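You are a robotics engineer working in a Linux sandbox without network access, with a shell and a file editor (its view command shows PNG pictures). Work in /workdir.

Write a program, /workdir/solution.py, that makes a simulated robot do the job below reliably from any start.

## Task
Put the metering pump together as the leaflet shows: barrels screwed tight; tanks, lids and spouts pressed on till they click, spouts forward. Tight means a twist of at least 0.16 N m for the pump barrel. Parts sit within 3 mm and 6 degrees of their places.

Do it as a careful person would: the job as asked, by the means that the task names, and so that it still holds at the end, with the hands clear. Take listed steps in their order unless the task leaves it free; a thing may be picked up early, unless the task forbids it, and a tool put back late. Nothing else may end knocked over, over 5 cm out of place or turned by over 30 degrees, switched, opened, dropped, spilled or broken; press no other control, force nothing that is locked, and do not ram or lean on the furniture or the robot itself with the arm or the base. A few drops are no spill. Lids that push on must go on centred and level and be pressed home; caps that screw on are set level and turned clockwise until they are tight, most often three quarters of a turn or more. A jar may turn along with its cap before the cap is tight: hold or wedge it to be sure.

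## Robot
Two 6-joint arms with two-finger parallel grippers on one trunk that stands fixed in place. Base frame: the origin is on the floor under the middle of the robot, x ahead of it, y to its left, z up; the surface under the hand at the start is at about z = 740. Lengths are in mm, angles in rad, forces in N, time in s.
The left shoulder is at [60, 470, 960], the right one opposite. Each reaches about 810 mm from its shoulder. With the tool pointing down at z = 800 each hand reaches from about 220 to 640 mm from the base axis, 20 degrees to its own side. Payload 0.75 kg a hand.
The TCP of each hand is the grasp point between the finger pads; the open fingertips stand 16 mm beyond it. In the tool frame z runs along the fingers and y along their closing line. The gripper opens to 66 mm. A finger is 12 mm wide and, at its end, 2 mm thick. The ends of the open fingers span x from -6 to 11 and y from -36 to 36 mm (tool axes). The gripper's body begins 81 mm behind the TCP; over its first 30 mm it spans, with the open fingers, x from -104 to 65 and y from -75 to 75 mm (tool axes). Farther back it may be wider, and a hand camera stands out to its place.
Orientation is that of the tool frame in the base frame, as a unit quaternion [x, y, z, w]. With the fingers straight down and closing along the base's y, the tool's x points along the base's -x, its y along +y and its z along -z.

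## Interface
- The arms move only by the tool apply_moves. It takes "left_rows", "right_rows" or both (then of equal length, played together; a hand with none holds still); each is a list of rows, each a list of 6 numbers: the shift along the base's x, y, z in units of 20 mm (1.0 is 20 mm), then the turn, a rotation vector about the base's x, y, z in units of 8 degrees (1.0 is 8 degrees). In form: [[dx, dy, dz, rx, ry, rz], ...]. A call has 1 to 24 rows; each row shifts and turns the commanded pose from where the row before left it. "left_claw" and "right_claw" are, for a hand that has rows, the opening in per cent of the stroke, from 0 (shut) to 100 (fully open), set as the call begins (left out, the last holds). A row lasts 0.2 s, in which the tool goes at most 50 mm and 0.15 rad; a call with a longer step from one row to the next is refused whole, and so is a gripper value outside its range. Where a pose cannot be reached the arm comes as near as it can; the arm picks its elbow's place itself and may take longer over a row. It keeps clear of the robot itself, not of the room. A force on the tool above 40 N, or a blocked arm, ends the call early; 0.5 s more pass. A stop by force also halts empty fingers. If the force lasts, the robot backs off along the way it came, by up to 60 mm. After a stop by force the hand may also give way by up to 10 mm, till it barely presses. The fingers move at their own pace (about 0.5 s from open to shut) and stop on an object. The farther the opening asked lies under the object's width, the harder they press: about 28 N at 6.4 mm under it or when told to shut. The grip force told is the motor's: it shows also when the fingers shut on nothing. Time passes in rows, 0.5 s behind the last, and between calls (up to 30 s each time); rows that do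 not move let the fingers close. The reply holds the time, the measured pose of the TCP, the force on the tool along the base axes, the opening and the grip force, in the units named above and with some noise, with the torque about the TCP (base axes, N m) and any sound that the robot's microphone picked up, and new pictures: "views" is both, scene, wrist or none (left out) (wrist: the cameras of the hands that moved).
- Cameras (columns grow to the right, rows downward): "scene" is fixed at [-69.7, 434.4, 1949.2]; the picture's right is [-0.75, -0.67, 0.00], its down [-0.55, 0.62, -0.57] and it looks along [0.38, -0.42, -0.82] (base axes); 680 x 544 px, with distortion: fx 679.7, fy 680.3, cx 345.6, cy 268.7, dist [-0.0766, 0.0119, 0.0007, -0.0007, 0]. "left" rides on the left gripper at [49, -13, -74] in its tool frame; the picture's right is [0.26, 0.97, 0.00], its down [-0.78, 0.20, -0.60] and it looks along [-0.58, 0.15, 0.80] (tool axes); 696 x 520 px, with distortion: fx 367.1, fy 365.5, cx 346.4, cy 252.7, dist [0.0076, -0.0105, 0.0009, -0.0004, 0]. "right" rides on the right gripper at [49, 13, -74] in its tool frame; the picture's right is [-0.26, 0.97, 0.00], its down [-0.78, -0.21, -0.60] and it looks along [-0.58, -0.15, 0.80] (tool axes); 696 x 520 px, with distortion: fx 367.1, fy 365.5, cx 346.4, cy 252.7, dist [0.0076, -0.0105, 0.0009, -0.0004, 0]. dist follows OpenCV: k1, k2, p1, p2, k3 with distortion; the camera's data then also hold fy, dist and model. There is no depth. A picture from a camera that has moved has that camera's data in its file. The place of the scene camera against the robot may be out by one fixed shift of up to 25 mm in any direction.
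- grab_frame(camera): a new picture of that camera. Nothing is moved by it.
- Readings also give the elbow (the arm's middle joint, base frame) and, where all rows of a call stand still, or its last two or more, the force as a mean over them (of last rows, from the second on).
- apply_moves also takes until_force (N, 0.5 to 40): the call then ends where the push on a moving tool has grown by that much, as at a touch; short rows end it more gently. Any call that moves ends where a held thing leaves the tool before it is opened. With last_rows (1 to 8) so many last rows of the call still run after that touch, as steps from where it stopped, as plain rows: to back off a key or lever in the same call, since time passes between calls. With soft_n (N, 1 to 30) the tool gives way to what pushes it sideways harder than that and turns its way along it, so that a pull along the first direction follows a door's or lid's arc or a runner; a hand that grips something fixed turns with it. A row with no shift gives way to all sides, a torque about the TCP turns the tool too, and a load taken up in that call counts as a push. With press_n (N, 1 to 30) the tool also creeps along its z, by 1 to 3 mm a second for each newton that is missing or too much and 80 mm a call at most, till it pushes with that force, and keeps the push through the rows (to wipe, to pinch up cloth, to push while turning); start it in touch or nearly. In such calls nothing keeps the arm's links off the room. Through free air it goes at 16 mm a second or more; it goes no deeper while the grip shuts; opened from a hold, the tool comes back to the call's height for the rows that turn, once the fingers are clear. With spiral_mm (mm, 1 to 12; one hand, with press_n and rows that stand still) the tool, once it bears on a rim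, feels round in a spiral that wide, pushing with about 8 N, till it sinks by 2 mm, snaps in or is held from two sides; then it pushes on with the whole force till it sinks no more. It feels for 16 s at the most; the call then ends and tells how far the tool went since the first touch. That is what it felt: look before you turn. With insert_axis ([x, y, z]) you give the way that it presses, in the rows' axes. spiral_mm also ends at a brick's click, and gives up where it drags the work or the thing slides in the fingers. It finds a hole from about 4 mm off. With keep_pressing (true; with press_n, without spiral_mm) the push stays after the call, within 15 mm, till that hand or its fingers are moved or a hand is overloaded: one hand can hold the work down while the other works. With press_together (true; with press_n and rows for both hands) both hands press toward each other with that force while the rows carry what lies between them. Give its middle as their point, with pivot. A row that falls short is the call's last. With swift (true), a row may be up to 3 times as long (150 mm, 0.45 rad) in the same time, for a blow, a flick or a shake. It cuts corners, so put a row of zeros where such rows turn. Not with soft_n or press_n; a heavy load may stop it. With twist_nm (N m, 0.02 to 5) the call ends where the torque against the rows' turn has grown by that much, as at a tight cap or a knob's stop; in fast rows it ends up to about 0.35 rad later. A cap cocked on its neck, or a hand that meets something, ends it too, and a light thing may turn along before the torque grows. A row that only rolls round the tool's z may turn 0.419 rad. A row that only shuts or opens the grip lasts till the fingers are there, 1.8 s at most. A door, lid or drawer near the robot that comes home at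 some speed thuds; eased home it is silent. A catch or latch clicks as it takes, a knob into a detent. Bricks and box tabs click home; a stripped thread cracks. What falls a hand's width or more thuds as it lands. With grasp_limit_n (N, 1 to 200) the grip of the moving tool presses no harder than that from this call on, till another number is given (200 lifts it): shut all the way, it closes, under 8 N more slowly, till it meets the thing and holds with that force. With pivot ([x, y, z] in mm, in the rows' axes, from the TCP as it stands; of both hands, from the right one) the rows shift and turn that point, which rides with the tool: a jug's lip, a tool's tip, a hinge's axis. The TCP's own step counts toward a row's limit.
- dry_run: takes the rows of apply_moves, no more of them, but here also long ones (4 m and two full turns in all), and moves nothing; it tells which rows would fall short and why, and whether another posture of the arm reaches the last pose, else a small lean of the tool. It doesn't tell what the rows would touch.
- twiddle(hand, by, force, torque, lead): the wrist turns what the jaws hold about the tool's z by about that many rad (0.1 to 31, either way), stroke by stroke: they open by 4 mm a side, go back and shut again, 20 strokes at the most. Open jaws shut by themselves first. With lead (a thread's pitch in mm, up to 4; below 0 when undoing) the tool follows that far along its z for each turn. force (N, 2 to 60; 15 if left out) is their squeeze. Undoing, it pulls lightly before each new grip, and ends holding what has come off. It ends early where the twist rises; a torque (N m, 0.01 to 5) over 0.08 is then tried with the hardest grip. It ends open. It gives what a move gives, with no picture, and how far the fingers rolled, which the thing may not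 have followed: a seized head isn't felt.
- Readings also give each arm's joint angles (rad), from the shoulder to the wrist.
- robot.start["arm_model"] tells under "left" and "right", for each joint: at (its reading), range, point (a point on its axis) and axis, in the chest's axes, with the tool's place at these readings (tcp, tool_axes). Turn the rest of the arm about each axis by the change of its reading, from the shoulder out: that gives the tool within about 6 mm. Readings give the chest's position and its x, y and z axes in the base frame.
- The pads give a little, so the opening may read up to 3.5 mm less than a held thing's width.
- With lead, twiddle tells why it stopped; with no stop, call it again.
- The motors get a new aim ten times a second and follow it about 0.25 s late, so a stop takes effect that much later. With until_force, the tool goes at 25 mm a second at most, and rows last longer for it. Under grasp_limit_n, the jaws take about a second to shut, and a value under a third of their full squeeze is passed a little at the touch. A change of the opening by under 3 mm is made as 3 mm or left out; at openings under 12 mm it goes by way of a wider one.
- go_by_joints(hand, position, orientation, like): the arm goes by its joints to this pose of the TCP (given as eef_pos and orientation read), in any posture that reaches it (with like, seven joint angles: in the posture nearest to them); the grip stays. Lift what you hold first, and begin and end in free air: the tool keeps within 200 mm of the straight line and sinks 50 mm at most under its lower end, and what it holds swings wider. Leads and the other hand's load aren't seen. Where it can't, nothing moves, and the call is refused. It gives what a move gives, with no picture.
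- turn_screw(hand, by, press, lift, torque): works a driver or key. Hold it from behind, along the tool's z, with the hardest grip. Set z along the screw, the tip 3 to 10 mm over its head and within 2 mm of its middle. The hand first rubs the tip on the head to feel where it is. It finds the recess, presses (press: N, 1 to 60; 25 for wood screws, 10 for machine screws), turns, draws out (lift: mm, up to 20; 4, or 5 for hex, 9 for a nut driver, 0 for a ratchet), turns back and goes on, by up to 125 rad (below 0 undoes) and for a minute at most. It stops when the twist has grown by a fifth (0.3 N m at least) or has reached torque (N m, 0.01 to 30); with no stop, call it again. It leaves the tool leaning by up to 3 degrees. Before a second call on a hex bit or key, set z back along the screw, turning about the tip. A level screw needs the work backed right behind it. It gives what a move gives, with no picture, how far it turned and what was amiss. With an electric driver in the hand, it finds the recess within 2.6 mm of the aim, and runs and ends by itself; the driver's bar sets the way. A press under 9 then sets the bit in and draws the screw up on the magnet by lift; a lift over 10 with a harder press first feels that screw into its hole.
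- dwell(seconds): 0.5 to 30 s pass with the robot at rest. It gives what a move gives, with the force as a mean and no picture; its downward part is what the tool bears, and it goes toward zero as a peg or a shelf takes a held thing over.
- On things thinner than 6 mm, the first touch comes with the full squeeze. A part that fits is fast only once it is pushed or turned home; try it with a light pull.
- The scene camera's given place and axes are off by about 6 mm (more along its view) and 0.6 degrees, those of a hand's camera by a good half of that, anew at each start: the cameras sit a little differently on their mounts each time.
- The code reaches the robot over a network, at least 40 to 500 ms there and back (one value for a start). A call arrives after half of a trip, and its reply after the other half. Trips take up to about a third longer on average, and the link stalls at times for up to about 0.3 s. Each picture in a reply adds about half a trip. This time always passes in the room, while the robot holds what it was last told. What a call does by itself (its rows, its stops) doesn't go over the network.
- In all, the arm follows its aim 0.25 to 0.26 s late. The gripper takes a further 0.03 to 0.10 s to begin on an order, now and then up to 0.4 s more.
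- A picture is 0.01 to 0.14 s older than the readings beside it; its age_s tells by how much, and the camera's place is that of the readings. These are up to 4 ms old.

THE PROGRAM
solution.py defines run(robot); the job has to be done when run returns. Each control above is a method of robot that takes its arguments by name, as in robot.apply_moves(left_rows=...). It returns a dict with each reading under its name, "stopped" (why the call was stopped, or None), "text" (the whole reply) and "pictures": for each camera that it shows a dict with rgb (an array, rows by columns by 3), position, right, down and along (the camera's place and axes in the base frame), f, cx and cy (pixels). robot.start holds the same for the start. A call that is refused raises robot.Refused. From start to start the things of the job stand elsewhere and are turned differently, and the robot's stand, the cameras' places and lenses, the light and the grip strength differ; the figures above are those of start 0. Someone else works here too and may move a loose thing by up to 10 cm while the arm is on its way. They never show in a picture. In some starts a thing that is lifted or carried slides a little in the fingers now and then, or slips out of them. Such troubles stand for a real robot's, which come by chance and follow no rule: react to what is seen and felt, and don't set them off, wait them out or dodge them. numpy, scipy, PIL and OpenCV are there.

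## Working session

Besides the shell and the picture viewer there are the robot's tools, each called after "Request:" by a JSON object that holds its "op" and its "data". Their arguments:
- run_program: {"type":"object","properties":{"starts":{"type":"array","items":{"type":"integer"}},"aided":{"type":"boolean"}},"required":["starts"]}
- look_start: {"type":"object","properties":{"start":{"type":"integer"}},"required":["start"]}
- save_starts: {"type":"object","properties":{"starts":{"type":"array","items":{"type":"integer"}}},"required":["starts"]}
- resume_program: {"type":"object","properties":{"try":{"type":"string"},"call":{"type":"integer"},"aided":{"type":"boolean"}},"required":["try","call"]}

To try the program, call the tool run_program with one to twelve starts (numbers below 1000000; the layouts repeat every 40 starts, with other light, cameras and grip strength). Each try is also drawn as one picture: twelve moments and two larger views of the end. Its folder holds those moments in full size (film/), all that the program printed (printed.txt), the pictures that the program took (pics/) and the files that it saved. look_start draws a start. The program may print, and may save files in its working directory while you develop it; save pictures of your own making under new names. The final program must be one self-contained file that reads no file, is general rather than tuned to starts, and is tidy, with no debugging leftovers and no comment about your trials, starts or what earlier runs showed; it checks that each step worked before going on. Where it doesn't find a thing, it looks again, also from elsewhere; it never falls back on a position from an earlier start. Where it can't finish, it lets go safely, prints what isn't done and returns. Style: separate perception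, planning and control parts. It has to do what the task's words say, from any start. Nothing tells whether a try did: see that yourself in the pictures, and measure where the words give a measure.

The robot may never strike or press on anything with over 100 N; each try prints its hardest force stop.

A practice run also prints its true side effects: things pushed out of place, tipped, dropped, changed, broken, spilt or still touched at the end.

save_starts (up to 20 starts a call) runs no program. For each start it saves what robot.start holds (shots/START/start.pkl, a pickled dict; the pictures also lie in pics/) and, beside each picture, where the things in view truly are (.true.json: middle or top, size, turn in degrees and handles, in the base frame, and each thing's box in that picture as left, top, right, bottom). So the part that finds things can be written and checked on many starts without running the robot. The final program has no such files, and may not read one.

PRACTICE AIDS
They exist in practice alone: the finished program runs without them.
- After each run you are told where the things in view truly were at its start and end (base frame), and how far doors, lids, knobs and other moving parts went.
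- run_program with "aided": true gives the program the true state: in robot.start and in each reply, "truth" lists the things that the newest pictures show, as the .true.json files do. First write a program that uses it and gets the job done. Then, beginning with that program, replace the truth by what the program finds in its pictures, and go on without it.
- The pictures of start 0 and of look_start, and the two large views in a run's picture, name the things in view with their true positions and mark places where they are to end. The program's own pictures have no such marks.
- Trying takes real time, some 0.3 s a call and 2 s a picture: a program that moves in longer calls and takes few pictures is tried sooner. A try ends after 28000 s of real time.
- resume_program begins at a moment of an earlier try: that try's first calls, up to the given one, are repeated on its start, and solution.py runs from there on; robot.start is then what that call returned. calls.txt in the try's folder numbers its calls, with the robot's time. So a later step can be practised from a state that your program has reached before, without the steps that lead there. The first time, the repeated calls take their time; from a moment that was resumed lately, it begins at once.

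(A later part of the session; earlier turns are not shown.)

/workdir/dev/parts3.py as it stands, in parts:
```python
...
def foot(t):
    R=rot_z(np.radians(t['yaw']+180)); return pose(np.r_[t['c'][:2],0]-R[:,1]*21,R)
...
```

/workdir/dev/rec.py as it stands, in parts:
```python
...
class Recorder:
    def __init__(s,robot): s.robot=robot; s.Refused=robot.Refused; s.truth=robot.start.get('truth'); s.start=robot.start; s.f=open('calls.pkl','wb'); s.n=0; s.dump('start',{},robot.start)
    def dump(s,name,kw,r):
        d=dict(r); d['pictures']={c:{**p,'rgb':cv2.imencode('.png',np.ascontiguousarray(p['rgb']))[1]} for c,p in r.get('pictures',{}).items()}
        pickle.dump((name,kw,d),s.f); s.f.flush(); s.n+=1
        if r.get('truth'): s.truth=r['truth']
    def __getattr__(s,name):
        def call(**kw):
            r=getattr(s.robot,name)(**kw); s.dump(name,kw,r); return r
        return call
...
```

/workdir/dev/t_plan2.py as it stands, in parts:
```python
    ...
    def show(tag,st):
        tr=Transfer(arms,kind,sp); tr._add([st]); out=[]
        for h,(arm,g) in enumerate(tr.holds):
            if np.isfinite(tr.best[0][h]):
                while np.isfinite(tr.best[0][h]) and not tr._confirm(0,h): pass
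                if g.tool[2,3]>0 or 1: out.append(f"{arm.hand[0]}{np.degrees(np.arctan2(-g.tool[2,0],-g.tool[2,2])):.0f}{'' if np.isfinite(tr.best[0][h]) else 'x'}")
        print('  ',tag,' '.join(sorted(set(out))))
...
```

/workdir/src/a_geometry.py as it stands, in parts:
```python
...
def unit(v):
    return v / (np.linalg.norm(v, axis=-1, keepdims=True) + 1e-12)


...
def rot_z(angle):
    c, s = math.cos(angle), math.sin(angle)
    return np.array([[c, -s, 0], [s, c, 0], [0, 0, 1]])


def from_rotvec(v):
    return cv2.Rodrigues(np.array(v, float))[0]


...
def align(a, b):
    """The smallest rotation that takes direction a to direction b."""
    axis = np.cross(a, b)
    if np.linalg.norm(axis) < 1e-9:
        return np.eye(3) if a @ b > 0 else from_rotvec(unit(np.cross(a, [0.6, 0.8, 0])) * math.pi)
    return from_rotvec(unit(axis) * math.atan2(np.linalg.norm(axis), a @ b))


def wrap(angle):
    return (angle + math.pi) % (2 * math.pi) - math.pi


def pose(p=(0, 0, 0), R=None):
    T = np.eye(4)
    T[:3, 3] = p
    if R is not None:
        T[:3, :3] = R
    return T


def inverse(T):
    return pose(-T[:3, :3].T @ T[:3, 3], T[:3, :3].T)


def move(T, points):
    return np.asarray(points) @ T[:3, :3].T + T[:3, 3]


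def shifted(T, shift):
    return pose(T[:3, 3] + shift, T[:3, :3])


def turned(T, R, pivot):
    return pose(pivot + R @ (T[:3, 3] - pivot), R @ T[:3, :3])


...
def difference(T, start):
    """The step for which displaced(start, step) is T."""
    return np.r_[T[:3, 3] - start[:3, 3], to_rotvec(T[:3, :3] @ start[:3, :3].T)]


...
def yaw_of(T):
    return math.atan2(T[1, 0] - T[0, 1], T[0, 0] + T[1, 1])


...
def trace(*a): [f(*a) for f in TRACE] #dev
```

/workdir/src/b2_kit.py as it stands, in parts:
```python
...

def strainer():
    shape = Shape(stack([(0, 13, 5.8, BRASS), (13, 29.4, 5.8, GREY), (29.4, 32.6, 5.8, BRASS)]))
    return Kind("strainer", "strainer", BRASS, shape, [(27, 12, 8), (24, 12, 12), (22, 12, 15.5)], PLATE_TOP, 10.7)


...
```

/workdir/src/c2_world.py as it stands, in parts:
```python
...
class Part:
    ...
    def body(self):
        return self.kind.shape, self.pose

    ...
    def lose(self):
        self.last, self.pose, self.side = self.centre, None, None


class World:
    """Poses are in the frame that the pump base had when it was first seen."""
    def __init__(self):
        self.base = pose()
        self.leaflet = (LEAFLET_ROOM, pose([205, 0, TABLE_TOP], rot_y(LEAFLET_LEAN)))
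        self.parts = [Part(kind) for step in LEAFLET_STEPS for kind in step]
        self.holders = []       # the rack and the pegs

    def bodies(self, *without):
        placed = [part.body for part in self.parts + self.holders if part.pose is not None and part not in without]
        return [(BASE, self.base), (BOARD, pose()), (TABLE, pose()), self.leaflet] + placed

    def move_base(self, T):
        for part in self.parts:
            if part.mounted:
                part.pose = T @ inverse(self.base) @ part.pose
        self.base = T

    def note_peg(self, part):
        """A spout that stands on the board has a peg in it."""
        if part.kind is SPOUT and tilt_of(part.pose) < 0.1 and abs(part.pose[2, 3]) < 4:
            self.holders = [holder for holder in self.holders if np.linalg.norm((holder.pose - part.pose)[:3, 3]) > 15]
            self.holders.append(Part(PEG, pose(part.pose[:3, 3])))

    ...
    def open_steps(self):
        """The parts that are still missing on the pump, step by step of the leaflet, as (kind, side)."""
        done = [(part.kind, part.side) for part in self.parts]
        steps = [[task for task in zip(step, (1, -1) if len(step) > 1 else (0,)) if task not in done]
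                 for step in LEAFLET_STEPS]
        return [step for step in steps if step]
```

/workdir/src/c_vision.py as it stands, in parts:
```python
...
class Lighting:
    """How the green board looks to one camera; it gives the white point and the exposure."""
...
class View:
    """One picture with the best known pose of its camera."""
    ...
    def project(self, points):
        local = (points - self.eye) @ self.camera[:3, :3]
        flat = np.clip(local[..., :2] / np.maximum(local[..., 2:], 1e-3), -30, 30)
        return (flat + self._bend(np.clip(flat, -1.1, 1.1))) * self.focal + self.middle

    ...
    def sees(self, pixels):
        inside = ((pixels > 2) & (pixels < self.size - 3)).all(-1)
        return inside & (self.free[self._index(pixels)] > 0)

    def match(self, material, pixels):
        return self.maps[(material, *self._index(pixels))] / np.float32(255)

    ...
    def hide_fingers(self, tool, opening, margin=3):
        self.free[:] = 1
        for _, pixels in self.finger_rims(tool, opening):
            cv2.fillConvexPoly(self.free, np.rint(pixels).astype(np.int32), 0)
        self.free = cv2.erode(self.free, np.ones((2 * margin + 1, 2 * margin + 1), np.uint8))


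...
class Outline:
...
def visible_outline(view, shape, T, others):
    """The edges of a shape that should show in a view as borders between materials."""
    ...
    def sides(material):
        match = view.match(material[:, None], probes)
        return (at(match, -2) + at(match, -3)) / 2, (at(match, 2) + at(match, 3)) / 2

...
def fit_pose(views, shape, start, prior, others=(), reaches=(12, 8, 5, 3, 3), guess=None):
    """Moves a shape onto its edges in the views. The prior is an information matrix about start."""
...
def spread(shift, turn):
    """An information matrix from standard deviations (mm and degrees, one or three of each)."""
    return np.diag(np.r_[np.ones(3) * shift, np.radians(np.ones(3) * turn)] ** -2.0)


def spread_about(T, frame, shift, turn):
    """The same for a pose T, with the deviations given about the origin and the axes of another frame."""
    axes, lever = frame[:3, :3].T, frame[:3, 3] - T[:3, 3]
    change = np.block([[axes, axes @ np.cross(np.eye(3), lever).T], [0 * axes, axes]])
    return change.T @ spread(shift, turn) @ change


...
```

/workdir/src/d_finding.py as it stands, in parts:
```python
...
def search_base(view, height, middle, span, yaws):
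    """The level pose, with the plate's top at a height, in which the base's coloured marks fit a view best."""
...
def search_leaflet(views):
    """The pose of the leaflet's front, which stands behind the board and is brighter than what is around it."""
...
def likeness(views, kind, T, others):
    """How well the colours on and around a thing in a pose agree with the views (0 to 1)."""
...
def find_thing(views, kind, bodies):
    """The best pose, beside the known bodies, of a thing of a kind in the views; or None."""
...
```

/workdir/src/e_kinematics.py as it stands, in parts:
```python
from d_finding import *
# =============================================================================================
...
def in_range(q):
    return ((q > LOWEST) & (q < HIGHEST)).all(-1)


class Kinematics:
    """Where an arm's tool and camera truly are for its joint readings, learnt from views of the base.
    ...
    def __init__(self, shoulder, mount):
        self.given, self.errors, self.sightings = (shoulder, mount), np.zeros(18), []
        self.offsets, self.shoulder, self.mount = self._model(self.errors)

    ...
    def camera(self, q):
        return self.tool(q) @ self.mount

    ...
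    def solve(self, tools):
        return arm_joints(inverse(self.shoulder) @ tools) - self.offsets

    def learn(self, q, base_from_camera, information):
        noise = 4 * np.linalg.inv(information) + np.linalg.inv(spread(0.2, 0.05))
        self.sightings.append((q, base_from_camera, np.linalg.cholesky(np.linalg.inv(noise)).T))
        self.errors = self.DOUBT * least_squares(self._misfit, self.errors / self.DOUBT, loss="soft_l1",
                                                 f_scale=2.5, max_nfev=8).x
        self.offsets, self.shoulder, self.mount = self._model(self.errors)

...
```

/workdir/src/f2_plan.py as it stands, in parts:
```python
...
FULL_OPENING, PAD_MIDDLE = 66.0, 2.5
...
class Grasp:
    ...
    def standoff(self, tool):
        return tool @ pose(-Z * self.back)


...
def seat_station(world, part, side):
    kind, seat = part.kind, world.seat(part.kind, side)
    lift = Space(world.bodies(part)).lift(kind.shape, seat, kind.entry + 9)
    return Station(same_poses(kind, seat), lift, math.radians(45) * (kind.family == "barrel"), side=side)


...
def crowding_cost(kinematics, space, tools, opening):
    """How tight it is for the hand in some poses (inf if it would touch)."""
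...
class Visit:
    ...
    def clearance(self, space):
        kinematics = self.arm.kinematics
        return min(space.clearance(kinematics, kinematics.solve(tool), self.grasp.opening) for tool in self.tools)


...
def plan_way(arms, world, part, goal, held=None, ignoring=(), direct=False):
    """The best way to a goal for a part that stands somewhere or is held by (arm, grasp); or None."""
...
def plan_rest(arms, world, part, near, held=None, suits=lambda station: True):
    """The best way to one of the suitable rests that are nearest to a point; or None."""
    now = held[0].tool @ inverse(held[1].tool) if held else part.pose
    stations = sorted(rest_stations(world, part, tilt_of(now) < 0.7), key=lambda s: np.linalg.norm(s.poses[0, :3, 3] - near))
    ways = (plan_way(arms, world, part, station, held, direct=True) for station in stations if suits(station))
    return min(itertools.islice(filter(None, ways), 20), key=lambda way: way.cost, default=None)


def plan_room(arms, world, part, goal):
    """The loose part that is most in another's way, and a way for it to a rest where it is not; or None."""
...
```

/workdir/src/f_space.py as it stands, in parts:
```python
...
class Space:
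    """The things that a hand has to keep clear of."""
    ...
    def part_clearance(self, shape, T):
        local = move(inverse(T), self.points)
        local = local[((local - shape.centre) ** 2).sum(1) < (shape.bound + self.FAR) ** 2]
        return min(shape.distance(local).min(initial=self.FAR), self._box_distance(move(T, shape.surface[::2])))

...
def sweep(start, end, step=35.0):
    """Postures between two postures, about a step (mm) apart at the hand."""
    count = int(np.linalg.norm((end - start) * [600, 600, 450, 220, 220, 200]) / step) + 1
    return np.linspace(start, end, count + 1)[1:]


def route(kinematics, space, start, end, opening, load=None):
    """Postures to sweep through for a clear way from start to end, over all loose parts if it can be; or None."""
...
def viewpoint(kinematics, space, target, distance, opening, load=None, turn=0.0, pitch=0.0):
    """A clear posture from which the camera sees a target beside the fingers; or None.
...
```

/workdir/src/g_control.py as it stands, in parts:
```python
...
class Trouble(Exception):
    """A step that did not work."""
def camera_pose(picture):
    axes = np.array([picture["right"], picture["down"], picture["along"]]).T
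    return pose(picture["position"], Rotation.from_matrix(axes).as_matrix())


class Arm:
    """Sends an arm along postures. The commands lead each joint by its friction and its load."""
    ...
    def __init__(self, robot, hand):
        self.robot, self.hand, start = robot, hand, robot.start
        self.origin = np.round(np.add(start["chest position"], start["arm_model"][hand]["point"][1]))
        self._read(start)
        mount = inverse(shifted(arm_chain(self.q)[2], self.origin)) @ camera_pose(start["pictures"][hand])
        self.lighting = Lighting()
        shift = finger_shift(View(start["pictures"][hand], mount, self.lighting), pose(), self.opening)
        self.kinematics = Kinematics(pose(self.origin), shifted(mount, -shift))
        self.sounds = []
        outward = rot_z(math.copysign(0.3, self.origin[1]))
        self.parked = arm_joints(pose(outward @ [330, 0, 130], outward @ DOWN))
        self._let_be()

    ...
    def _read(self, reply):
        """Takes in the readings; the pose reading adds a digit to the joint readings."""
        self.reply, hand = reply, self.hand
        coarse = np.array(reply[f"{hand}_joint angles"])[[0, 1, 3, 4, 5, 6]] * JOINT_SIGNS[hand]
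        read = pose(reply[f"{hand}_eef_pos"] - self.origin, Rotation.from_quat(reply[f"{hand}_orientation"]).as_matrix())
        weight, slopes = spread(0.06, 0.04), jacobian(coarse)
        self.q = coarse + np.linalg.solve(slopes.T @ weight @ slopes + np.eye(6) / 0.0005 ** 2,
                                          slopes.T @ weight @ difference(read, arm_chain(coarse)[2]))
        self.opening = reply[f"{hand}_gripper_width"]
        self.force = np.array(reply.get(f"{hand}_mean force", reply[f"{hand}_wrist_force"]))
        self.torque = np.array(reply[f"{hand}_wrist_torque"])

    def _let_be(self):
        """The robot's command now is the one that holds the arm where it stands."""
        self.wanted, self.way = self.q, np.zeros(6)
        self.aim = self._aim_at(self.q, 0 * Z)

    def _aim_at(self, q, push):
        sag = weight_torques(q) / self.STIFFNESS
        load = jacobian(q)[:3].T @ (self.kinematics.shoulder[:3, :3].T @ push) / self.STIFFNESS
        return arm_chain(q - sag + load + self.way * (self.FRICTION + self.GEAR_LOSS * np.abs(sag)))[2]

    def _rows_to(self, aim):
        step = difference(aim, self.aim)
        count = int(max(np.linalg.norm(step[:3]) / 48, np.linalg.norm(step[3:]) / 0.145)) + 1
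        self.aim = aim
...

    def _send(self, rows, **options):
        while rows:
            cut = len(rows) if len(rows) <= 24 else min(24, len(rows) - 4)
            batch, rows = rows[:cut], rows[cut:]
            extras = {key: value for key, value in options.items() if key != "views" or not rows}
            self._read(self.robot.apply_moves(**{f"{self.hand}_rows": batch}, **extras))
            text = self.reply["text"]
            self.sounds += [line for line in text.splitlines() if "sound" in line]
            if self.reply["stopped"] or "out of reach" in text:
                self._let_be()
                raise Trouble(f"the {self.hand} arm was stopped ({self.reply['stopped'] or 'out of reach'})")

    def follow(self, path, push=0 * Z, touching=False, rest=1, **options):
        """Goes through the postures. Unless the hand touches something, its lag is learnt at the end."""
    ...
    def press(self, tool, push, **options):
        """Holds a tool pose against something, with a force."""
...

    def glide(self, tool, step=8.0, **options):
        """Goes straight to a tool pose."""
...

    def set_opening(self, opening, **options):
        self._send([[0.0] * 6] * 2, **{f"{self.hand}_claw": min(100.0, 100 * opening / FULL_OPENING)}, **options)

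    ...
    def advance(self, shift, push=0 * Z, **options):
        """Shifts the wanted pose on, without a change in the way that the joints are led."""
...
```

```bash
cd /workdir && cat > src/d2_tracking.py <<'E'
from d_finding import *
# =============================================================================================
# Perception: keeping track of things in single views
# =============================================================================================


def refit(view, part, others, shift, turn):
    """Fits a part near its known pose. Gives the fit, and its merit if enough of the part should show."""
    fit = fit_pose([view], part.kind.shape, part.pose, spread(shift, turn), others, (16, 10, 6, 4, 3, 3))
    merit = fit.share * math.sqrt(likeness([view], part.kind, fit.pose, others))
    shows = fit.expected > 12 and view.sees(view.project(part.centre))
    trace('   refit',part.kind.name,round(merit,2),round(fit.share,2),round(fit.expected),shows,difference(fit.pose,part.pose)*[1,1,1,57,57,57]) #dev
    return fit, merit if shows else None


def fit_base(view, start, others, doubt):
    """Fits the pump base near a pose that is known to about doubt (mm); None if it is not there."""
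    for size, reaches in ((doubt, (8, 5, 3, 3)), (8, (25, 16, 10, 6, 4, 3))):
        fit = fit_pose([view], BASE, start, spread([size, size, doubt / 2], np.array([doubt, doubt, 2 * size]) * 0.13),
                       others, reaches)
        trace('   base',round(fit.share,2),round(fit.found),difference(fit.pose,start)*[1,1,1,57,57,57]) #dev
        if fit.share > 0.45:
            return fit.pose
        if fit.expected < 60:
            return start
    return None


def fit_held(view, shape, start, pads, others):
    """Fits a held part that may have slid down or swung between the pads, whose frame is given.

    Gives the fit and whether the part has left the pose in which it was held.
    """
    closing = pads[:3, 1]
    down = unit(-Z + closing * closing[2])
    frame = pose(pads[:3, 3], np.c_[np.cross(closing, down), closing, down])

    def fit_from(slide, swing, across):
        T = shifted(turned(start, from_rotvec(closing * swing), pads[:3, 3]), down * slide)
        return fit_pose([view], shape, T, spread_about(T, frame, [across, 0.4, 2.5], [0.8, 5 * across, 0.8]), others)

    def worth(fit):
        return fit.found * fit.share

    steady = fit_from(0, 0, 0.5)
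    trials = [(slide, 0) for slide in range(0, 30, 5)] + list(itertools.product((0, 12), (-0.45, -0.2, 0.2, 0.45)))
    moved = max((fit_from(*trial, 1.2) for trial in trials), key=worth)
    trace('   held',round(steady.share,2),round(steady.found),difference(steady.pose,start)*[1,1,1,57,57,57],'| moved',round(moved.share,2),round(moved.found),difference(moved.pose,start)*[1,1,1,57,57,57]) #dev
    return (moved, True) if worth(moved) > 1.3 * worth(steady) + 2 else (steady, False)


def fit_standing(view, shape, start, height, doubt, others):
    """Fits a held part whose origin is known to be at a height, which tells its distance from the camera."""
    ray = start[:3, 3] - view.eye
    start = shifted(start, ray / ray[2] * (height - start[2, 3]))
    return fit_pose([view], shape, start, spread([1.5, 1.5, doubt], [1.2, 1.2, 1.2]), others)


def outline_near(view, camera, bodies, others, point):
    """How much of some bodies' outlines would show near a point if a view's camera were elsewhere."""
    view, total = copy.copy(view), 0.0
    view.camera = camera
    for shape, T in bodies:
        outline = visible_outline(view, shape, T, [body for body in others if body[1] is not T])
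        total += outline.weight @ np.exp(-0.5 * ((move(T, outline.points) - point) ** 2).sum(1) / 35 ** 2)
    return total
E
sed -i 's/^from d_finding import \*/from d2_tracking import */' src/e_kinematics.py
cat >> src/f2_plan.py <<'E'


def socket_viewpoint(kinematics, view, hover, opening, load, supports, bodies, mouth):
    """A tool pose above or beside a hovering one, from which most of a socket shows past the held part."""
    space, best = Space(bodies), (-np.inf, shifted(hover, 16 * Z))
    out = unit(-hover[:3, 0] * [1, 1, 0])
    for up, ahead, aside in itertools.product((16, 45), (0, -25, 25, -50, 50), (0, -45, 45)):
        shift = ahead * out + aside * np.cross(Z, out)
        tools = [shifted(hover, up * Z + share * shift) for share in (0, 0.5, 1)]
        postures = kinematics.solve(np.array(tools))
        if in_range(postures).all() and min(space.clearance(kinematics, q, opening, load) for q in postures) > 16:
            others = bodies + [(load[0], tools[-1] @ load[1])]
            shows = outline_near(view, tools[-1] @ kinematics.mount, supports, others, mouth)
            best = max(best, (shows * (1 - (up + np.linalg.norm(shift)) / 170), tools[-1]), key=itemgetter(0))
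    return best[1]
E
python - <<'E'
def sub(f,a,b):
    s=open(f).read(); assert a in s,(f,a); open(f,'w').write(s.replace(a,b))
f='src/g_control.py'
sub(f,'''            self._read(self.robot.apply_moves(**{f"{self.hand}_rows": batch}, **extras))
            text = self.reply["text"]
            self.sounds += [line for line in text.splitlines() if "sound" in line]
            if self.reply["stopped"] or "out of reach" in text:
''','''            try:
                self._read(self.robot.apply_moves(**{f"{self.hand}_rows": batch}, **extras))
            except self.robot.Refused as refusal:
                self._let_be()
                raise Trouble(f"a move was refused ({refusal})") from None
            self.heard += str(self.reply.get("heard") or "")
            if self.reply["stopped"] or "out of reach" in self.reply["text"]:
''')
sub(f,'''        self.sounds = []
''','''        self.heard, self.view = "", None
''')
sub(f,'''        self.opening = reply[f"{hand}_gripper_width"]
''','''        self.opening, self.squeeze = reply[f"{hand}_gripper_width"], reply[f"{hand}_finger_force"]
''')
s=open(f).read(); s=s[:s.index('    def set_opening')]+'''    def advance(self, shift, **options):
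        """Shifts the wanted pose on, whatever the hand may touch."""
        self.glide(shifted(self.kinematics.tool(self.wanted), shift), touching=True, rest=0, **options)

    def settle(self, tool, point, tolerance):
        """Comes down to a tool pose again and again, until a point (in tool axes) is over its place.

        Each joint makes a short run-up, so that its friction acts the same way every time and further on.
        """
        self.way = np.where(self.kinematics.solve(shifted(tool, -3 * Z)) > self.kinematics.solve(tool), 1, -1)
        offset, run_up = 0 * Z, self.way * self.RUN_UP
        for gain in (1, 0.7, 0.6, 0.6, 0.5, 0.5, 0.5, 0.5):
            wanted = self.kinematics.solve(shifted(tool, offset))
            if not in_range(wanted):
                raise Trouble(f"a place is out of the {self.hand} arm's reach")
            self.wanted, self.way = wanted, -self.way
            rows = self._rows_to(self._aim_at(wanted - run_up, 0 * Z)) + [[0.0] * 6]
            self.way = -self.way
            for share in (1, 0.6, 0.3, 0):
                rows += self._rows_to(self._aim_at(wanted - share * run_up, 0 * Z))
            self._send(rows)
            miss = move(self.tool, point) - move(tool, point)
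            trace('    settle', miss, np.degrees(difference(self.tool, tool)[3:])) #dev
            if np.linalg.norm(miss * [1, 1, 0.2]) < tolerance:
                break
            offset = offset - gain * miss

    def set_opening(self, opening):
        """Opens the fingers that far, or shuts them on something, and waits till they have done so."""
        for _ in range(3):
            before = self.opening
            self._send([[0.0] * 6] * 2, **{f"{self.hand}_claw": min(100.0, 100 * opening / FULL_OPENING)})
            if abs(self.opening - opening) < 2 or (self.squeeze > 15 and abs(self.opening - before) < 0.5):
                break

    def look(self):
        """A view from the hand's camera, with the arm at rest."""
        self._send([[0.0] * 6], views="wrist")
        self.view = View(self.reply["pictures"][self.hand], self.kinematics.camera(self.q), self.lighting)
        self.view.hide_fingers(self.tool, self.opening)
        return self.view
'''
open(f,'w').write(s)
E
cat > src/h_hands.py <<'E'
from g_control import *
# =============================================================================================
# Control: taking, carrying and leaving parts
# =============================================================================================


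class Hands:
    """Both arms, of which one works at a time while the other is parked."""

    def __init__(self, robot, world):
        self.arms, self.world = [Arm(robot, hand) for hand in ("left", "right")], world
        self.arm = None         # the one that is not parked
        self.part = None        # what it holds
        self.planned = None     # the grasp as it was planned
        self.anchor = None      # as it was last measured against something that the part stood on
        self.grasp = None       # and as it was last seen

    @property
    def hold(self):
        """The held part's pose in tool axes."""
        return inverse(self.grasp.tool)

    @property
    def load(self):
        return (self.part.kind.shape, self.hold) if self.part else None

    @property
    def held_pose(self):
        return self.arm.tool @ self.hold

    def travel(self, arm, posture, opening=None):
        """Takes an arm to a posture along a clear way. Empty fingers are set to an opening first."""
        if self.arm not in (None, arm):
            self.park()
        self.arm, space = arm, Space(self.world.bodies())
        if opening and abs(opening - arm.opening) > 2:
            arm.set_opening(opening)

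        def route_between(start, end):
            return route(arm.kinematics, space, start, end, arm.opening, self.load)

        way = route_between(arm.q, posture)
        if way is None:
            halves = route_between(arm.q, arm.parked), route_between(arm.parked, posture)
            if None in halves:
                raise Trouble(f"there is no clear way for the {arm.hand} arm")
            way = halves[0] + halves[1]
        arm.follow(np.vstack([sweep(*leg) for leg in zip([arm.q, *way], way)]))
        self.check_grip()

    def park(self):
        if self.arm:
            self.travel(self.arm, self.arm.parked)
        self.arm = None

    def look_at(self, arm, target, distance, turn=0.0, pitch=0.0):
        """A view of a target from above the loose parts, or None if the arm cannot get one."""
        posture = viewpoint(arm.kinematics, Space(self.world.bodies()), target, distance, FULL_OPENING,
                            self.load if arm is self.arm else None, math.radians(turn), math.radians(pitch))
        if posture is None:
            return None
        self.travel(arm, posture)
        if not self.part and arm.opening < FULL_OPENING - 3:
            arm.set_opening(FULL_OPENING)
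        return arm.look()

    def take(self, part, visit):
        arm, grasp, world = visit.arm, visit.grasp, self.world
        spin = inverse(part.pose) @ visit.pose
        self.travel(arm, arm.kinematics.solve(grasp.standoff(visit.tool)), grasp.opening)
        fit, merit = refit(arm.look(), part, world.bodies(part), [6, 6, 0.8], [1, 1, 4])
        if merit is not None and merit < 0.22:
            part.lose()
            raise Trouble(f"the {part.kind.name} is no longer where it was")
        part.pose = fit.pose @ spin
        world.note_peg(part)
        tool = part.pose @ grasp.tool
        if np.linalg.norm((grasp.standoff(tool) - arm.tool)[:3, 3]) > 2:
            arm.glide(grasp.standoff(tool))
        arm.glide(tool @ pose(-Z * 5), step=10)
        arm.glide(tool, step=3)
        trace('   reached', difference(arm.tool, tool) * [1, 1, 1, 57, 57, 57]) #dev
        if np.linalg.norm((tool - arm.tool)[:3, 3]) > 2:
            arm.settle(tool, grasp.pads, 1.2)
        arm.set_opening(0)
        trace('   shut', arm.opening, grasp.width, arm.squeeze, difference(arm.tool, tool) * [1, 1, 1, 57, 57, 57]) #dev
        if not -4 < arm.opening - grasp.width < 2:
            arm.set_opening(grasp.opening)
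            arm.glide(grasp.standoff(tool))
            part.lose()
            raise Trouble(f"the fingers did not shut on the {part.kind.name}")
        hold = inverse(arm.tool) @ part.pose
        middle = move(hold, Z * ((grasp.pads - hold[:3, 3]) @ hold[:3, 2]))
        hold = shifted(turned(hold, align(hold[:3, 2], unit(hold[:3, 2] * [1, 0, 1])), middle), -Y * middle[1])
        self.part, self.planned, part.pose = part, grasp, None
        self.grasp = self.anchor = replace(grasp, tool=inverse(hold))
        self.measure_hold(arm.look(), self.held_pose[2, 3], 0.8)
        arm.glide(shifted(arm.tool, Z * visit.station.lift), step=5)
        self.watch(arm.look())

    def check_grip(self):
        if self.part and self.arm.opening < self.grasp.width - 4.5:
            part, self.part.last, self.part = self.part, move(self.held_pose, self.part.kind.shape.centre), None
            raise Trouble(f"the {part.kind.name} slipped out of the fingers")

    def watch(self, view):
        """Sees how the part sits in the fingers now."""
        self.check_grip()
        tool = self.arm.tool
        fit, moved = fit_held(view, self.part.kind.shape, tool @ inverse(self.anchor.tool), tool @ pose(self.grasp.pads),
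                              self.world.bodies())
        self.grasp = replace(self.grasp, tool=inverse(fit.pose) @ tool)
        if moved:
            self.anchor = self.grasp

    def measure_hold(self, view, height, doubt):
        """The same, and better, while the part stands at a known height."""
        fit = fit_standing(view, self.part.kind.shape, self.held_pose, height, doubt, self.world.bodies())
        trace('   standing', round(fit.share, 2), round(fit.found), difference(fit.pose, self.held_pose) * [1, 1, 1, 57, 57, 57]) #dev
        self.grasp = self.anchor = replace(self.grasp, tool=inverse(fit.pose) @ self.arm.tool)

    def let_go(self):
        """Opens the fingers and draws back from the part."""
        arm, part = self.arm, self.part
        part.pose, self.part = self.held_pose, None
        arm.set_opening(self.grasp.opening)
        arm.glide(self.grasp.standoff(arm.tool))

    def get_clear(self):
        """After a step went wrong, lifts a held part out of whatever it may be in."""
        self.check_grip()
        if self.part:
            shape, T, space = self.part.kind.shape, self.held_pose, Space(self.world.bodies())
            if space.part_clearance(shape, T) < 8:
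                self.arm.glide(shifted(self.arm.tool, Z * space.lift(shape, T, 15)), step=4)
            self.watch(self.arm.look())
E
cat > src/i_lookout.py <<'E'
from h_hands import *
# =============================================================================================
# Control: looking around
# =============================================================================================

TABLE_HEIGHT = 740.0
BASE_VIEWS = ((360, 0, 15), (300, -75, 10), (300, 75, 10), (270, 0, 40), (300, 35, -15), (230, -35, 25),
              (330, 45, 30), (330, -45, 30), (260, 0, 10))      # distance, turn, pitch
SEARCH_ORDER = ("tank", "lid", "barrel", "rack", "piston", "yoke", "spout", "strainer", "peg")


class Lookout:
    """Takes the cameras where they have to be to find the base and the parts."""

    def __init__(self, robot, hands, world):
        self.robot, self.hands, self.world = robot, hands, world
        self.searches = 0

    def survey(self):
        """Finds the base, calibrates both arms on it, and finds the leaflet and the parts."""
        world, views = self.world, []
        self._anchor_world()
        for arm in self.hands.arms:
            views += self._calibrate(arm) + self._scan(arm, 0)
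        leaflet = search_leaflet(views)
        trace('  leaflet', round(leaflet.share, 2), leaflet.pose[:3, 3]) #dev
        if leaflet.share > 0.3:
            world.leaflet = LEAFLET, leaflet.pose
        holders = [Part(RACK), Part(PEG), Part(PEG)]
        world.holders += holders
        for part in sorted(world.parts + holders, key=lambda part: SEARCH_ORDER.index(part.kind.family)):
            self._find(part, views)
        world.holders = [holder for holder in world.holders if holder.pose is not None]

    def _find(self, part, views):
        part.pose = find_thing(views, part.kind, self.world.bodies())
        if part.pose is not None:
            self.world.note_peg(part)
        return part.pose is not None

    def _overviews(self):
        """Views in the robot's frame that may show the base."""
        pictures, arms = self.robot.start["pictures"], self.hands.arms
        for arm in arms:
            arm.follow(sweep(arm.q, arm.parked))
        for picture in (self.robot.grab_frame(camera="scene")["pictures"]["scene"], *pictures.values()):
            yield View(picture, camera_pose(picture), Lighting())
        for arm, y in itertools.product(arms, (150, 0)):
            arm.follow(sweep(arm.q, arm.kinematics.solve(pose([330, math.copysign(y, arm.origin[1]), 1020], DOWN))))
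            view = arm.look()
            arm.follow(sweep(arm.q, arm.parked))
            yield view

    def _anchor_world(self):
        for view in self._overviews():
            score, base = search_base(view, TABLE_HEIGHT - TABLE_TOP + PLATE_TOP, np.array([480, 0]), 330,
                                      np.radians(np.arange(-180, 180, 6)))
            trace('  overview', round(score, 2), base[:3, 3], yaw_of(base)) #dev
            if score > 0.55:
                for arm in self.hands.arms:
                    arm.kinematics = Kinematics(inverse(base) @ arm.kinematics.shoulder, arm.kinematics.mount)
                return
        raise Trouble("the pump base was not found")

    def _calibrate(self, arm):
        """Shows the base to an arm's camera from several sides; gives the views."""
        kinematics, shots = arm.kinematics, []
        for distance, turn, pitch in BASE_VIEWS:
            view = len(kinematics.sightings) < 6 and self.hands.look_at(arm, PLATE_TOP * Z, distance, turn, pitch)
            if not view:
                continue
            shots.append((view, arm.q))
            guess = pose()
            if len(kinematics.sightings) < 4:
                guess = search_base(view, PLATE_TOP, np.zeros(2), 90, np.radians(np.arange(-12, 13, 3)))[1]
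            fit = fit_pose([view], BASE, guess, spread(30, 8), [(BOARD, guess)], (25, 16, 10, 6, 4, 3, 3))
            trace('  sighting', arm.hand, round(fit.share, 2), difference(fit.pose, pose()) * [1, 1, 1, 57, 57, 57]) #dev
            if fit.share > 0.6:
                kinematics.learn(arm.q, inverse(view.camera) @ fit.pose, fit.information)
        if len(kinematics.sightings) < 3:
            raise Trouble(f"the {arm.hand} camera did not make out the pump base")
        for view, q in shots:
            view.camera = kinematics.camera(q)
        return [view for view, _ in shots]

    def _scan(self, arm, turn):
        """Views of an arm's half of the board."""
        side = math.copysign(1, arm.origin[1])
        targets = ((-60, 180), (-60, 360), (40, 360), (40, 180), (170, 180), (170, 360))
        return [view for x, y in targets if (view := self.hands.look_at(arm, np.array([x, side * y, 20]), 340, turn, 5))]

    def _nearer_arm(self, point):
        return min(self.hands.arms, key=lambda arm: np.linalg.norm(arm.kinematics.shoulder[:3, 3] - point))

    def _around(self, point, turn):
        """Views of one place from several sides."""
        arm = self._nearer_arm(point)
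        return [view for more, pitch in ((-55, 15), (0, 30), (0, -5), (55, 15))
                if (view := self.hands.look_at(arm, point * [1, 1, 0] + 20 * Z, 320, turn + more, pitch))]

    def find_missing(self, parts):
        """Looks for each of some parts whose place is not known: where it was, then all over the board."""
        for part in parts:
            if part.pose is not None:
                continue
            self.searches += 1
            turn = 20 * (self.searches % 3 - 1)
            if part.last is not None and self._find(part, self._around(part.last, turn)):
                continue
            for more in (40, -40):
                views = [view for arm in self.hands.arms for view in self._scan(arm, turn + more)]
                if self._find(part, views + self._around(0 * Z, turn + more)):
                    break

    def find_base_again(self):
        """For a base that has been moved."""
        for view in self._around(self.world.base[:3, 3], 0):
            score, guess = search_base(view, PLATE_TOP, self.world.base[:2, 3], 130, np.radians(np.arange(-45, 46, 3)))
            fit = fit_pose([view], BASE, guess, spread([8, 8, 1], [0.2, 0.2, 4]), [(BOARD, pose())], (16, 10, 6, 4, 3))
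            if fit.share > 0.5:
                self.world.move_base(fit.pose)
                self.world.base_astray = False
                return

    def inspect(self, part, visit):
        """Makes sure, from above, that a part and its neighbours are still in their places."""
        arm, R = visit.arm, visit.tool[:3, :3]
        out = part.centre - arm.kinematics.shoulder[:3, 3]
        turn = wrap(math.atan2(-R[1, 0], -R[0, 0]) - math.atan2(out[1], out[0]))
        view = self.hands.look_at(arm, part.centre, 250, math.degrees(turn), 10)
        near = [other for other in self.world.parts if other.pose is not None and not other.mounted
                and np.linalg.norm(other.centre - part.centre) < 200]
        self._check(view, near, [4, 4, 1], 7)

    def check_pump(self):
        """Makes sure that the parts that went on last are still on."""
        outer = [part for part in self.world.parts if part.mounted and part.kind.family in ("lid", "yoke", "spout")]
        for arm in self.hands.arms:
            self._check(self.hands.look_at(arm, move(self.world.base, [-10, 0, 90]), 260, 0, 25), outer, 2, 5)

    def _check(self, view, parts, doubt, limit):
        for part in parts if view else []:
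            fit, merit = refit(view, part, self.world.bodies(part), doubt, [1, 1, 3])
            if merit is not None and (merit < 0.14 or np.linalg.norm((fit.pose - part.pose)[:3, 3]) > limit and merit > 0.4):
                part.lose()
                raise Trouble(f"the {part.kind.name} is no longer where it was")
E
cat > src/j_fitter.py <<'E'
from i_lookout import *
# =============================================================================================
# Control: fitting parts
# =============================================================================================

SEEK = ((0, 0), (0, 0), (1, 0), (-1, 0), (0, 0.9), (0, -0.9), (2, 0), (-2, 0), (1.2, 1.5), (-1.2, -1.5))    # mm
STROKE_STEP = math.radians(10)
TIGHT_TORQUE = 0.13         # N m at the wrist's last joint; a barrel that runs free takes less


@dataclass
class Socket:
    where: object           # gives the part's pose when it is home, from the newest poses of the supports
    supports: list          # parts that make the socket; none if the base does
    entry: float
    catch: float


class Fitter:
    """Brings the held part home in its socket, or sets it down."""

    def __init__(self, hands, world):
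        self.hands, self.world = hands, world

    @property
    def arm(self):
        return self.hands.arm

    def _height(self, goal):
        return self.hands.held_pose[2, 3] - goal[2, 3]

    def _tool_over(self, goal, shift):
        return shifted(goal, shift) @ self.hands.grasp.tool

    def leave(self, visit):
        """Leaves the held part at a station and checks that it has stayed there."""
        part, station, world = self.hands.part, visit.station, self.world
        kind = part.kind
        if station.side is not None:
            spin = pose(R=rot_z(yaw_of(visit.pose) - yaw_of(world.seat(kind, station.side))))
            socket = Socket(lambda: world.seat(kind, station.side) @ spin, world.supports(kind, station.side),
                            kind.entry, kind.catch)
            self._insert(visit, socket)
            self._fasten(kind, socket.where())
            self.hands.let_go()
            self._check_seated(part, socket.where(), station.side)
            return
        if station.peg:
            socket = Socket(lambda: pose(station.peg.pose[:3, 3], visit.pose[:3, :3]), [station.peg], PEG.shape.top, 0)
            self._insert(visit, socket)
        else:
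            self._set_down(visit)
        self._ease()
        self.hands.let_go()

    def _set_down(self, visit):
        hands, arm = self.hands, self.arm
        hands.travel(arm, arm.kinematics.solve(shifted(visit.tool, Z * 32)))
        self._watch(arm.look(), visit)
        arm.glide(self._tool_over(visit.pose, Z * 12))
        arm.glide(self._tool_over(visit.pose, Z * 5), step=3)
        if abs(self._lower(visit.pose, 0)) > 6:
            raise Trouble(f"the {hands.part.kind.name} did not come to stand on the board")

    def _watch(self, view, visit):
        self.hands.watch(view)
        change = difference(self.hands.grasp.tool, visit.grasp.tool)
        if np.linalg.norm(change[3:]) > 0.1 or np.linalg.norm(change[:3]) > 6:
            raise Trouble(f"the {self.hands.part.kind.name} has slid in the fingers")

    def _locate(self, view, socket, doubt):
        """Sees where the socket is, as this arm has it."""
        world, held = self.world, [(self.hands.part.kind.shape, self.hands.held_pose)]
        if not any(support.kind is PEG for support in socket.supports):
            start = world.base if doubt < 1 else pose(world.base[:3, 3] * [1, 1, 0], rot_z(yaw_of(world.base)))
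            base = fit_base(view, start, world.bodies()[1:] + held, doubt)
            if base is None:
                world.base_astray = True
                raise Trouble("the pump base is no longer where it was")
            world.move_base(base)
        for support in socket.supports:
            wobble = doubt if support.kind.family in ("piston", "peg") else 0.5
            fit, _ = refit(view, support, world.bodies(support) + held, [wobble, wobble, 0.3], wobble / 1.5)
            if fit.share > 0.3:
                support.pose = fit.pose

    def _insert(self, visit, socket):
        """Looks at a socket from aside and from above, then finds it with the part's foot."""
        hands, arm, world = self.hands, self.arm, self.world
        lift = Z * visit.station.lift
        supports = [support.body for support in socket.supports] or world.bodies()[:1]
        aside = socket_viewpoint(arm.kinematics, arm.view, shifted(visit.tool, lift), arm.opening, hands.load, supports,
                                 world.bodies(), move(visit.pose, Z * socket.entry))
        trace('   aside', (aside - visit.tool)[:3, 3]) #dev
        hands.travel(arm, arm.kinematics.solve(aside))
        self._watch(view := arm.look(), visit)
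        self._locate(view, socket, 1.5)
        hover = self._tool_over(socket.where(), lift)
        arm.glide(shifted(hover, Z * max(aside[2, 3] - hover[2, 3], 10)), step=15)
        arm.glide(hover)
        self._watch(view := arm.look(), visit)
        self._locate(view, socket, 0.6)
        if lift[2] > socket.entry + 20:
            arm.settle(self._tool_over(socket.where(), lift), hands.hold[:3, 3], 1.2)
        out = unit(-arm.tool[:3, 0] * [1, 1, 0])
        for ahead, across in SEEK:
            goal, arm.heard = socket.where(), ""
            start = self._tool_over(goal, Z * (socket.entry + 2.5) + ahead * out + across * np.cross(Z, out))
            arm.glide(start, step=5)
            arm.settle(start, hands.hold[:3, 3], 0.4)
            height = self._lower(goal, socket.entry)
            if height < max((socket.entry + socket.catch) / 2 + 0.4, socket.entry - 5):
                return
            self._watch(view := arm.look(), visit)
            self._locate(view, socket, 0.6)
            if abs(self._height(socket.where()) - socket.entry) < 2.5:
                hands.measure_hold(view, socket.where()[2, 3] + socket.entry, 0.4)
            trace('   missed', (hands.held_pose - socket.where())[:3, 3]) #dev
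            arm.glide(shifted(arm.tool, Z * 5), step=5)
        raise Trouble(f"the {hands.part.kind.name} did not go in")

    def _lower(self, goal, entry):
        """Lowers the held part till something bears it; gives its height over the goal."""
        arm, wanted = self.arm, self._height(goal)
        while wanted > -10:
            step = 5 if 9 < wanted < entry - 6 else 2
            arm.advance(-Z * step)
            wanted -= step
            lag = self._height(goal) - wanted
            trace(f'    lower {wanted:.1f}', (self.hands.held_pose - goal)[:3, 3], arm.force, arm.heard) #dev
            if lag > 6.5 or (lag > 2.5 and arm.force[2] > 6):
                break
        self.hands.check_grip()
        return self._height(goal)

    def _press(self, goal, limit, done):
        """Presses down harder and harder, up to a force, till something is done."""
        arm = self.arm
        tool = arm.kinematics.tool(arm.wanted)
        for force in range(4, 48, 4):
            if done() or arm.force[2] > limit or self._height(goal) < -5:
                break
            arm.press(tool, -Z * force)
            trace(f'    press {force}', (self.hands.held_pose - goal)[:3, 3], arm.force, arm.heard) #dev
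        else:
            force = 44
        for way in (X, Y, -X, -Y, 0 * Z):
            if done():
                break
            arm.press(shifted(tool, 2 * way), -Z * max(force - 8, 0))
            trace(f'    wiggle', (self.hands.held_pose - goal)[:3, 3], arm.force, arm.heard) #dev

    def _ease(self):
        self.arm.press(self.arm.tool, -Z * 2)

    def _fasten(self, kind, goal):
        arm = self.arm
        if kind.family == "barrel":
            return self._screw(goal)

        def home():
            return "snap" in arm.heard if kind.family in CLICKING else self._height(goal) < 2

        try:
            self._press(goal, 29 if kind.family in CLICKING else 18, home)
        except Trouble:
            trace('    press stopped', arm.force, arm.heard) #dev
            self.hands.check_grip()
        self._ease()
        if not home():
            raise Trouble(f"the {kind.name} did not go home")

    def _swing(self, goal, grasp):
        """The least and the greatest turn of the hand about the barrel at which it can hold it."""
        kinematics, space, ends = self.arm.kinematics, Space(self.world.bodies()), []
        for way in (-1, 1):
            turn, last = 0.0, kinematics.solve(goal @ grasp.tool)
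            while abs(turn) < 2.0:
                tool = goal @ pose(R=rot_z(turn + way * STROKE_STEP / 2)) @ grasp.tool
                q = kinematics.solve(np.array([tool, shifted(tool, 6 * Z)]))
                if not (in_range(q).all() and np.abs(q - last).max() < 0.4
                        and np.isfinite(crowding_cost(kinematics, space, [tool], grasp.opening))):
                    break
                turn, last = turn + way * STROKE_STEP / 2, q[0]
            ends.append(turn)
        return ends

    def _screw(self, goal):
        """Turns a barrel clockwise, stroke by stroke, till it twice does not turn on and stands on the plate."""
        hands, arm = self.hands, self.arm
        part, height, turn, tight = hands.part, hands.part.kind.catch, 0.0, 0
        low, high = self._swing(goal, hands.grasp)

        def postures(start, end):
            turns = np.linspace(start, end, int(abs(end - start) / STROKE_STEP + 1.5) + 1)[1:]
            return arm.kinematics.solve(shifted(goal, Z * max(height, 0)) @ np.array([pose(R=rot_z(a)) for a in turns]) @ hands.grasp.tool)

        for _ in range(60):
            while turn > low + 0.01:
                start, turn = turn, max(turn - (2 if tight else 3) * STROKE_STEP, low)
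                height -= THREAD_PITCH * (start - turn) / (2 * math.pi)
                try:
                    arm.follow(postures(start, turn), push=-Z * 3 * (height > 4), touching=True, rest=0)
                except Trouble:
                    trace('    stroke stopped', arm.force) #dev
                    turn = wrap(yaw_of(hands.held_pose) - yaw_of(goal))
                    break
                torque = -arm.tool[:3, 2] @ arm.kinematics.shoulder[:3, :3] @ arm.torque
                trace(f'    turn {(part.kind.catch - height) * 240:.0f} torque {torque:.2f}', (hands.held_pose - goal)[:3, 3], arm.force, arm.opening, arm.heard) #dev
                if torque > TIGHT_TORQUE and height < 1.5:
                    tight += 1
                    break
            arm.set_opening(hands.grasp.opening)
            if tight > 1 or height < -1.2:
                seen = Part(part.kind, shifted(goal, Z * max(height, 0)))
                fit, _ = refit(arm.look(), seen, self.world.bodies(), [1, 1, 3], 0.7)
                height, tight = fit.pose[2, 3] - goal[2, 3], 0
                if height < 1.6:
                    return
            if hands.grasp is not hands.planned:
                hands.grasp = hands.planned
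                low, high = self._swing(goal, hands.grasp)
            start, turn = turn, min(high, max(turn, low + 1.0)) if tight else high
            way = postures(start, turn)
            arm.follow(way)
            tool = arm.kinematics.tool(way[-1])
            if np.linalg.norm((tool - arm.tool)[:3, 3]) > 1.8:
                arm.settle(tool, hands.grasp.pads, 1.2)
            arm.set_opening(0)
            hands.check_grip()
        hands.let_go()
        raise Trouble(f"the {part.kind.name} did not get tight")

    def _check_seated(self, part, goal, side):
        part.pose = goal
        fit, merit = refit(self.arm.look(), part, self.world.bodies(part), 2, 2)
        if merit is None or merit < 0.25:
            view = self.hands.look_at(self.arm, part.centre, 220, 0, 25)
            fit, merit = refit(view, part, self.world.bodies(part), 2, 2) if view else (fit, merit)
        miss = difference(fit.pose, goal)
        clicked = part.kind.family in CLICKING
        if not clicked and merit is not None and (merit < 0.12 or np.linalg.norm(miss[:3]) > 3.5 and merit > 0.3):
            part.lose()
            raise Trouble(f"the {part.kind.name} did not stay in its place")
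        part.side = side
E
cat > src/k_job.py <<'E'
from j_fitter import *
# =============================================================================================
# The job
# =============================================================================================

MOST_LEGS, MOST_SETBACKS, TRIES_WITH_ONE_GRASP = 70, 25, 4


class Job:
    def __init__(self, robot):
        self.world = World()
        self.hands = Hands(robot, self.world)
        self.lookout = Lookout(robot, self.hands, self.world)
        self.fitter = Fitter(self.hands, self.world)
        self.goal, self.tries = None, 0

    def assemble(self):
        """Works through the leaflet, one leg of one part's way at a time."""
        self.lookout.survey()
        setbacks = 0
        for _ in range(MOST_LEGS):
            try:
                if setbacks:
                    self.hands.get_clear()
                if self.world.base_astray:
                    self.lookout.find_base_again()
                if not self.world.open_steps():
                    return self.lookout.check_pump()
                if not self.hands.part:
                    self._pick_up()
                self._put_down()
            except Trouble as trouble:
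                print(f"Setback: {trouble}.")
                trace('TROUBLE', trouble) #dev
                setbacks += 1
                if setbacks > MOST_SETBACKS:
                    raise

    def _choose(self):
        """The part to move next and its way. The seat that is harder to reach is filled first."""
        world, arms = self.world, self.hands.arms
        tasks = world.open_steps()[0]
        self.lookout.find_missing([part for part in world.parts if part.last is not None
                                   or any(part.kind is kind for kind, _ in tasks)])
        middle = np.mean([arm.kinematics.shoulder[1, 3] for arm in arms]) - world.base[1, 3]
        first = -1 if tasks[0][0] is SPOUT or middle < 0 else 1
        kind, side = min(tasks, key=lambda task: -first * task[1])
        parts = [part for part in world.parts if part.kind is kind and not part.mounted and part.pose is not None]
        if not parts:
            raise Trouble(f"the {kind.name} was not found")
        seat = seat_station(world, parts[0], side)
        options = [(part, way) for part in parts if (way := plan_way(arms, world, part, seat))]
        options = options or [option for part in parts if (option := plan_room(arms, world, part, seat))]
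        if not options:
            raise Trouble(f"the {kind.name} cannot be brought to its place")
        return min(options, key=lambda option: option[1].cost)

    def _pick_up(self):
        part, way = self._choose()
        trace('=====', part.kind.name, way.visits[-1].station.side, round(way.cost, 1), [(v.arm.hand, round(math.degrees(math.atan2(-v.grasp.tool[2, 0], -v.grasp.tool[2, 2]))), v.grasp.width, v.pose[:3, 3].astype(int).tolist()) for v in way.visits]) #dev
        self.goal, self.tries = way.visits[-1].station, 0
        self.lookout.inspect(part, way.visits[0])
        self.hands.take(part, way.visits[0])

    def _put_down(self):
        """Leaves the held part at its goal or on the way there; at any rest if that has failed too often."""
        hands, world, way = self.hands, self.world, None
        held = hands.arm, hands.grasp
        self.tries += 1
        if self.goal and self.tries <= TRIES_WITH_ONE_GRASP:
            goal = self.goal if self.goal.side is None else seat_station(world, hands.part, self.goal.side)
            way = plan_way(hands.arms, world, hands.part, goal, held)
        way = way or plan_rest(hands.arms, world, hands.part, hands.held_pose[:3, 3], held)
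        if not way:
            raise Trouble(f"there is no place within reach for the {hands.part.kind.name}")
        trace('  --> ', way.visits[1].station.side, way.visits[1].pose[:3, 3], round(way.cost, 1)) #dev
        self.fitter.leave(way.visits[1])

    def finish(self):
        """Sets down what is still held, takes the hands away and tells what is not done."""
        self.goal = None
        for _ in range(4):
            try:
                if self.hands.part:
                    self.hands.get_clear()
                    self._put_down()
                self.hands.park()
                break
            except Trouble as trouble:
                print(f"Setback: {trouble}.")
        missing = [kind.name for step in self.world.open_steps() for kind, _ in step]
        print(f"Not mounted: {', '.join(missing)}." if missing else "The metering pump is assembled.")


def run(robot):
    job = Job(robot)
    trace('job', job) #dev
    try:
        job.assemble()
    except Trouble as trouble:
        print(f"Giving up: {trouble}.")
    job.finish()
E
python - <<'E'
def sub(f,a,b):
    s=open(f).read(); assert a in s,(f,a); open(f,'w').write(s.replace(a,b))
sub('/workdir/src/c2_world.py','''        self.base = pose()
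''','''        self.base, self.base_astray = pose(), False
''')
E
cat > dev/build.py <<'E'
"build.py [dev] -> /workdir/solution.py"
import sys,re,glob
order='a_geometry b_shapes b2_kit c_vision c2_world d_finding d2_tracking e_kinematics f_space f2_plan g_control h_hands i_lookout j_fitter k_job'.split()
dev='dev' in sys.argv; out=[]
for n in order:
    L=open(f'/workdir/src/{n}.py').read().split('\n')
    L=[l for l in L if not re.match(r'from \w+ import \*',l) and (dev or not l.rstrip().endswith('#dev'))]
    out.append('\n'.join(L).strip('\n'))
s=out[0]
for part in out[1:]: s+=('\n\n\n' if part.startswith(('#','def','class','@')) or True else '\n\n')+part
if dev: s+='\n\n'+open('/workdir/dev/harness.py').read()
open(sys.argv[-1] if sys.argv[-1].endswith('.py') and len(sys.argv)>1 else '/workdir/solution.py','w').write(s+'\n')
E
cat > dev/harness.py <<'E'
# ---------------- dev harness: records calls, logs traces and changes of the truth
import sys,time,traceback; sys.path.insert(0,'/workdir/dev')
from rec import Recorder
_run=run
def run(robot):
    robot=Recorder(robot); log=open('log.txt','w'); t0=time.time()
    def out(*a):
        if a[0]=='job': robot.job=a[1]; return
        print(f'[{robot.n-1}]',*a,file=log,flush=True)
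        if a[0] in('=====','TROUBLE'): print(f'      t={robot.t:.0f} real={time.time()-t0:.0f} cpu={time.process_time():.0f}',file=log,flush=True)
    TRACE.append(lambda *a: a[0] in('     try','   ranked') or out(*a)); robot.log=out
    try: _run(robot)
    except Exception: out(traceback.format_exc()); print('EXCEPTION')
    out(f'END t={robot.t:.0f} real={time.time()-t0:.0f} cpu={time.process_time():.0f}')
E
python - <<'E'
def sub(f,a,b):
    s=open(f).read(); assert a in s,(f,a); open(f,'w').write(s.replace(a,b))
sub('/workdir/dev/rec.py',"s.n=0; s.dump('start',{},robot.start)","s.n=0; s.t=0; s.seen={}; s.log=None; s.B=None; s.dump('start',{},robot.start)")
sub('/workdir/dev/rec.py',"""        if r.get('truth'): s.truth=r['truth']
    def __getattr__(s,name):
        def call(**kw):
            r=getattr""","""        s.t=r.get('t',s.t)
        if r.get('truth') and d['pictures']:
            s.truth=r['truth']
            for t in s.truth:
                if t['name']=='pump base' and s.B is None: s.B=np.r_[t['centre'][:2],750]
            new=[]
            for t in s.truth:
                key=(t['name'],t['size'][0]); c=np.array(t['centre'],float); old=s.seen.setdefault(key,[])
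                if not any(np.abs(c-o).max()<1.5 and abs(t['tilt']-tl)<2 for o,tl in old[-6:]):
                    old.append((c,t['tilt']))
                    if s.B is not None and s.n>40: new.append(f"{t['name']} {(c-s.B).astype(int).tolist()} foot {t['foot_top_z'][0]-750} tilt {t['tilt']} yaw {t['yaw']:.0f}")
            if new and s.log: s.log('      TRUTH','; '.join(new))
    def __getattr__(s,name):
        def call(**kw):
            r=getattr""")
E
python dev/build.py dev && python -m pyflakes solution.py 2>/dev/null | head; python -c "import solution" ; wc -l solution.py
```

```text
2253 solution.py
```

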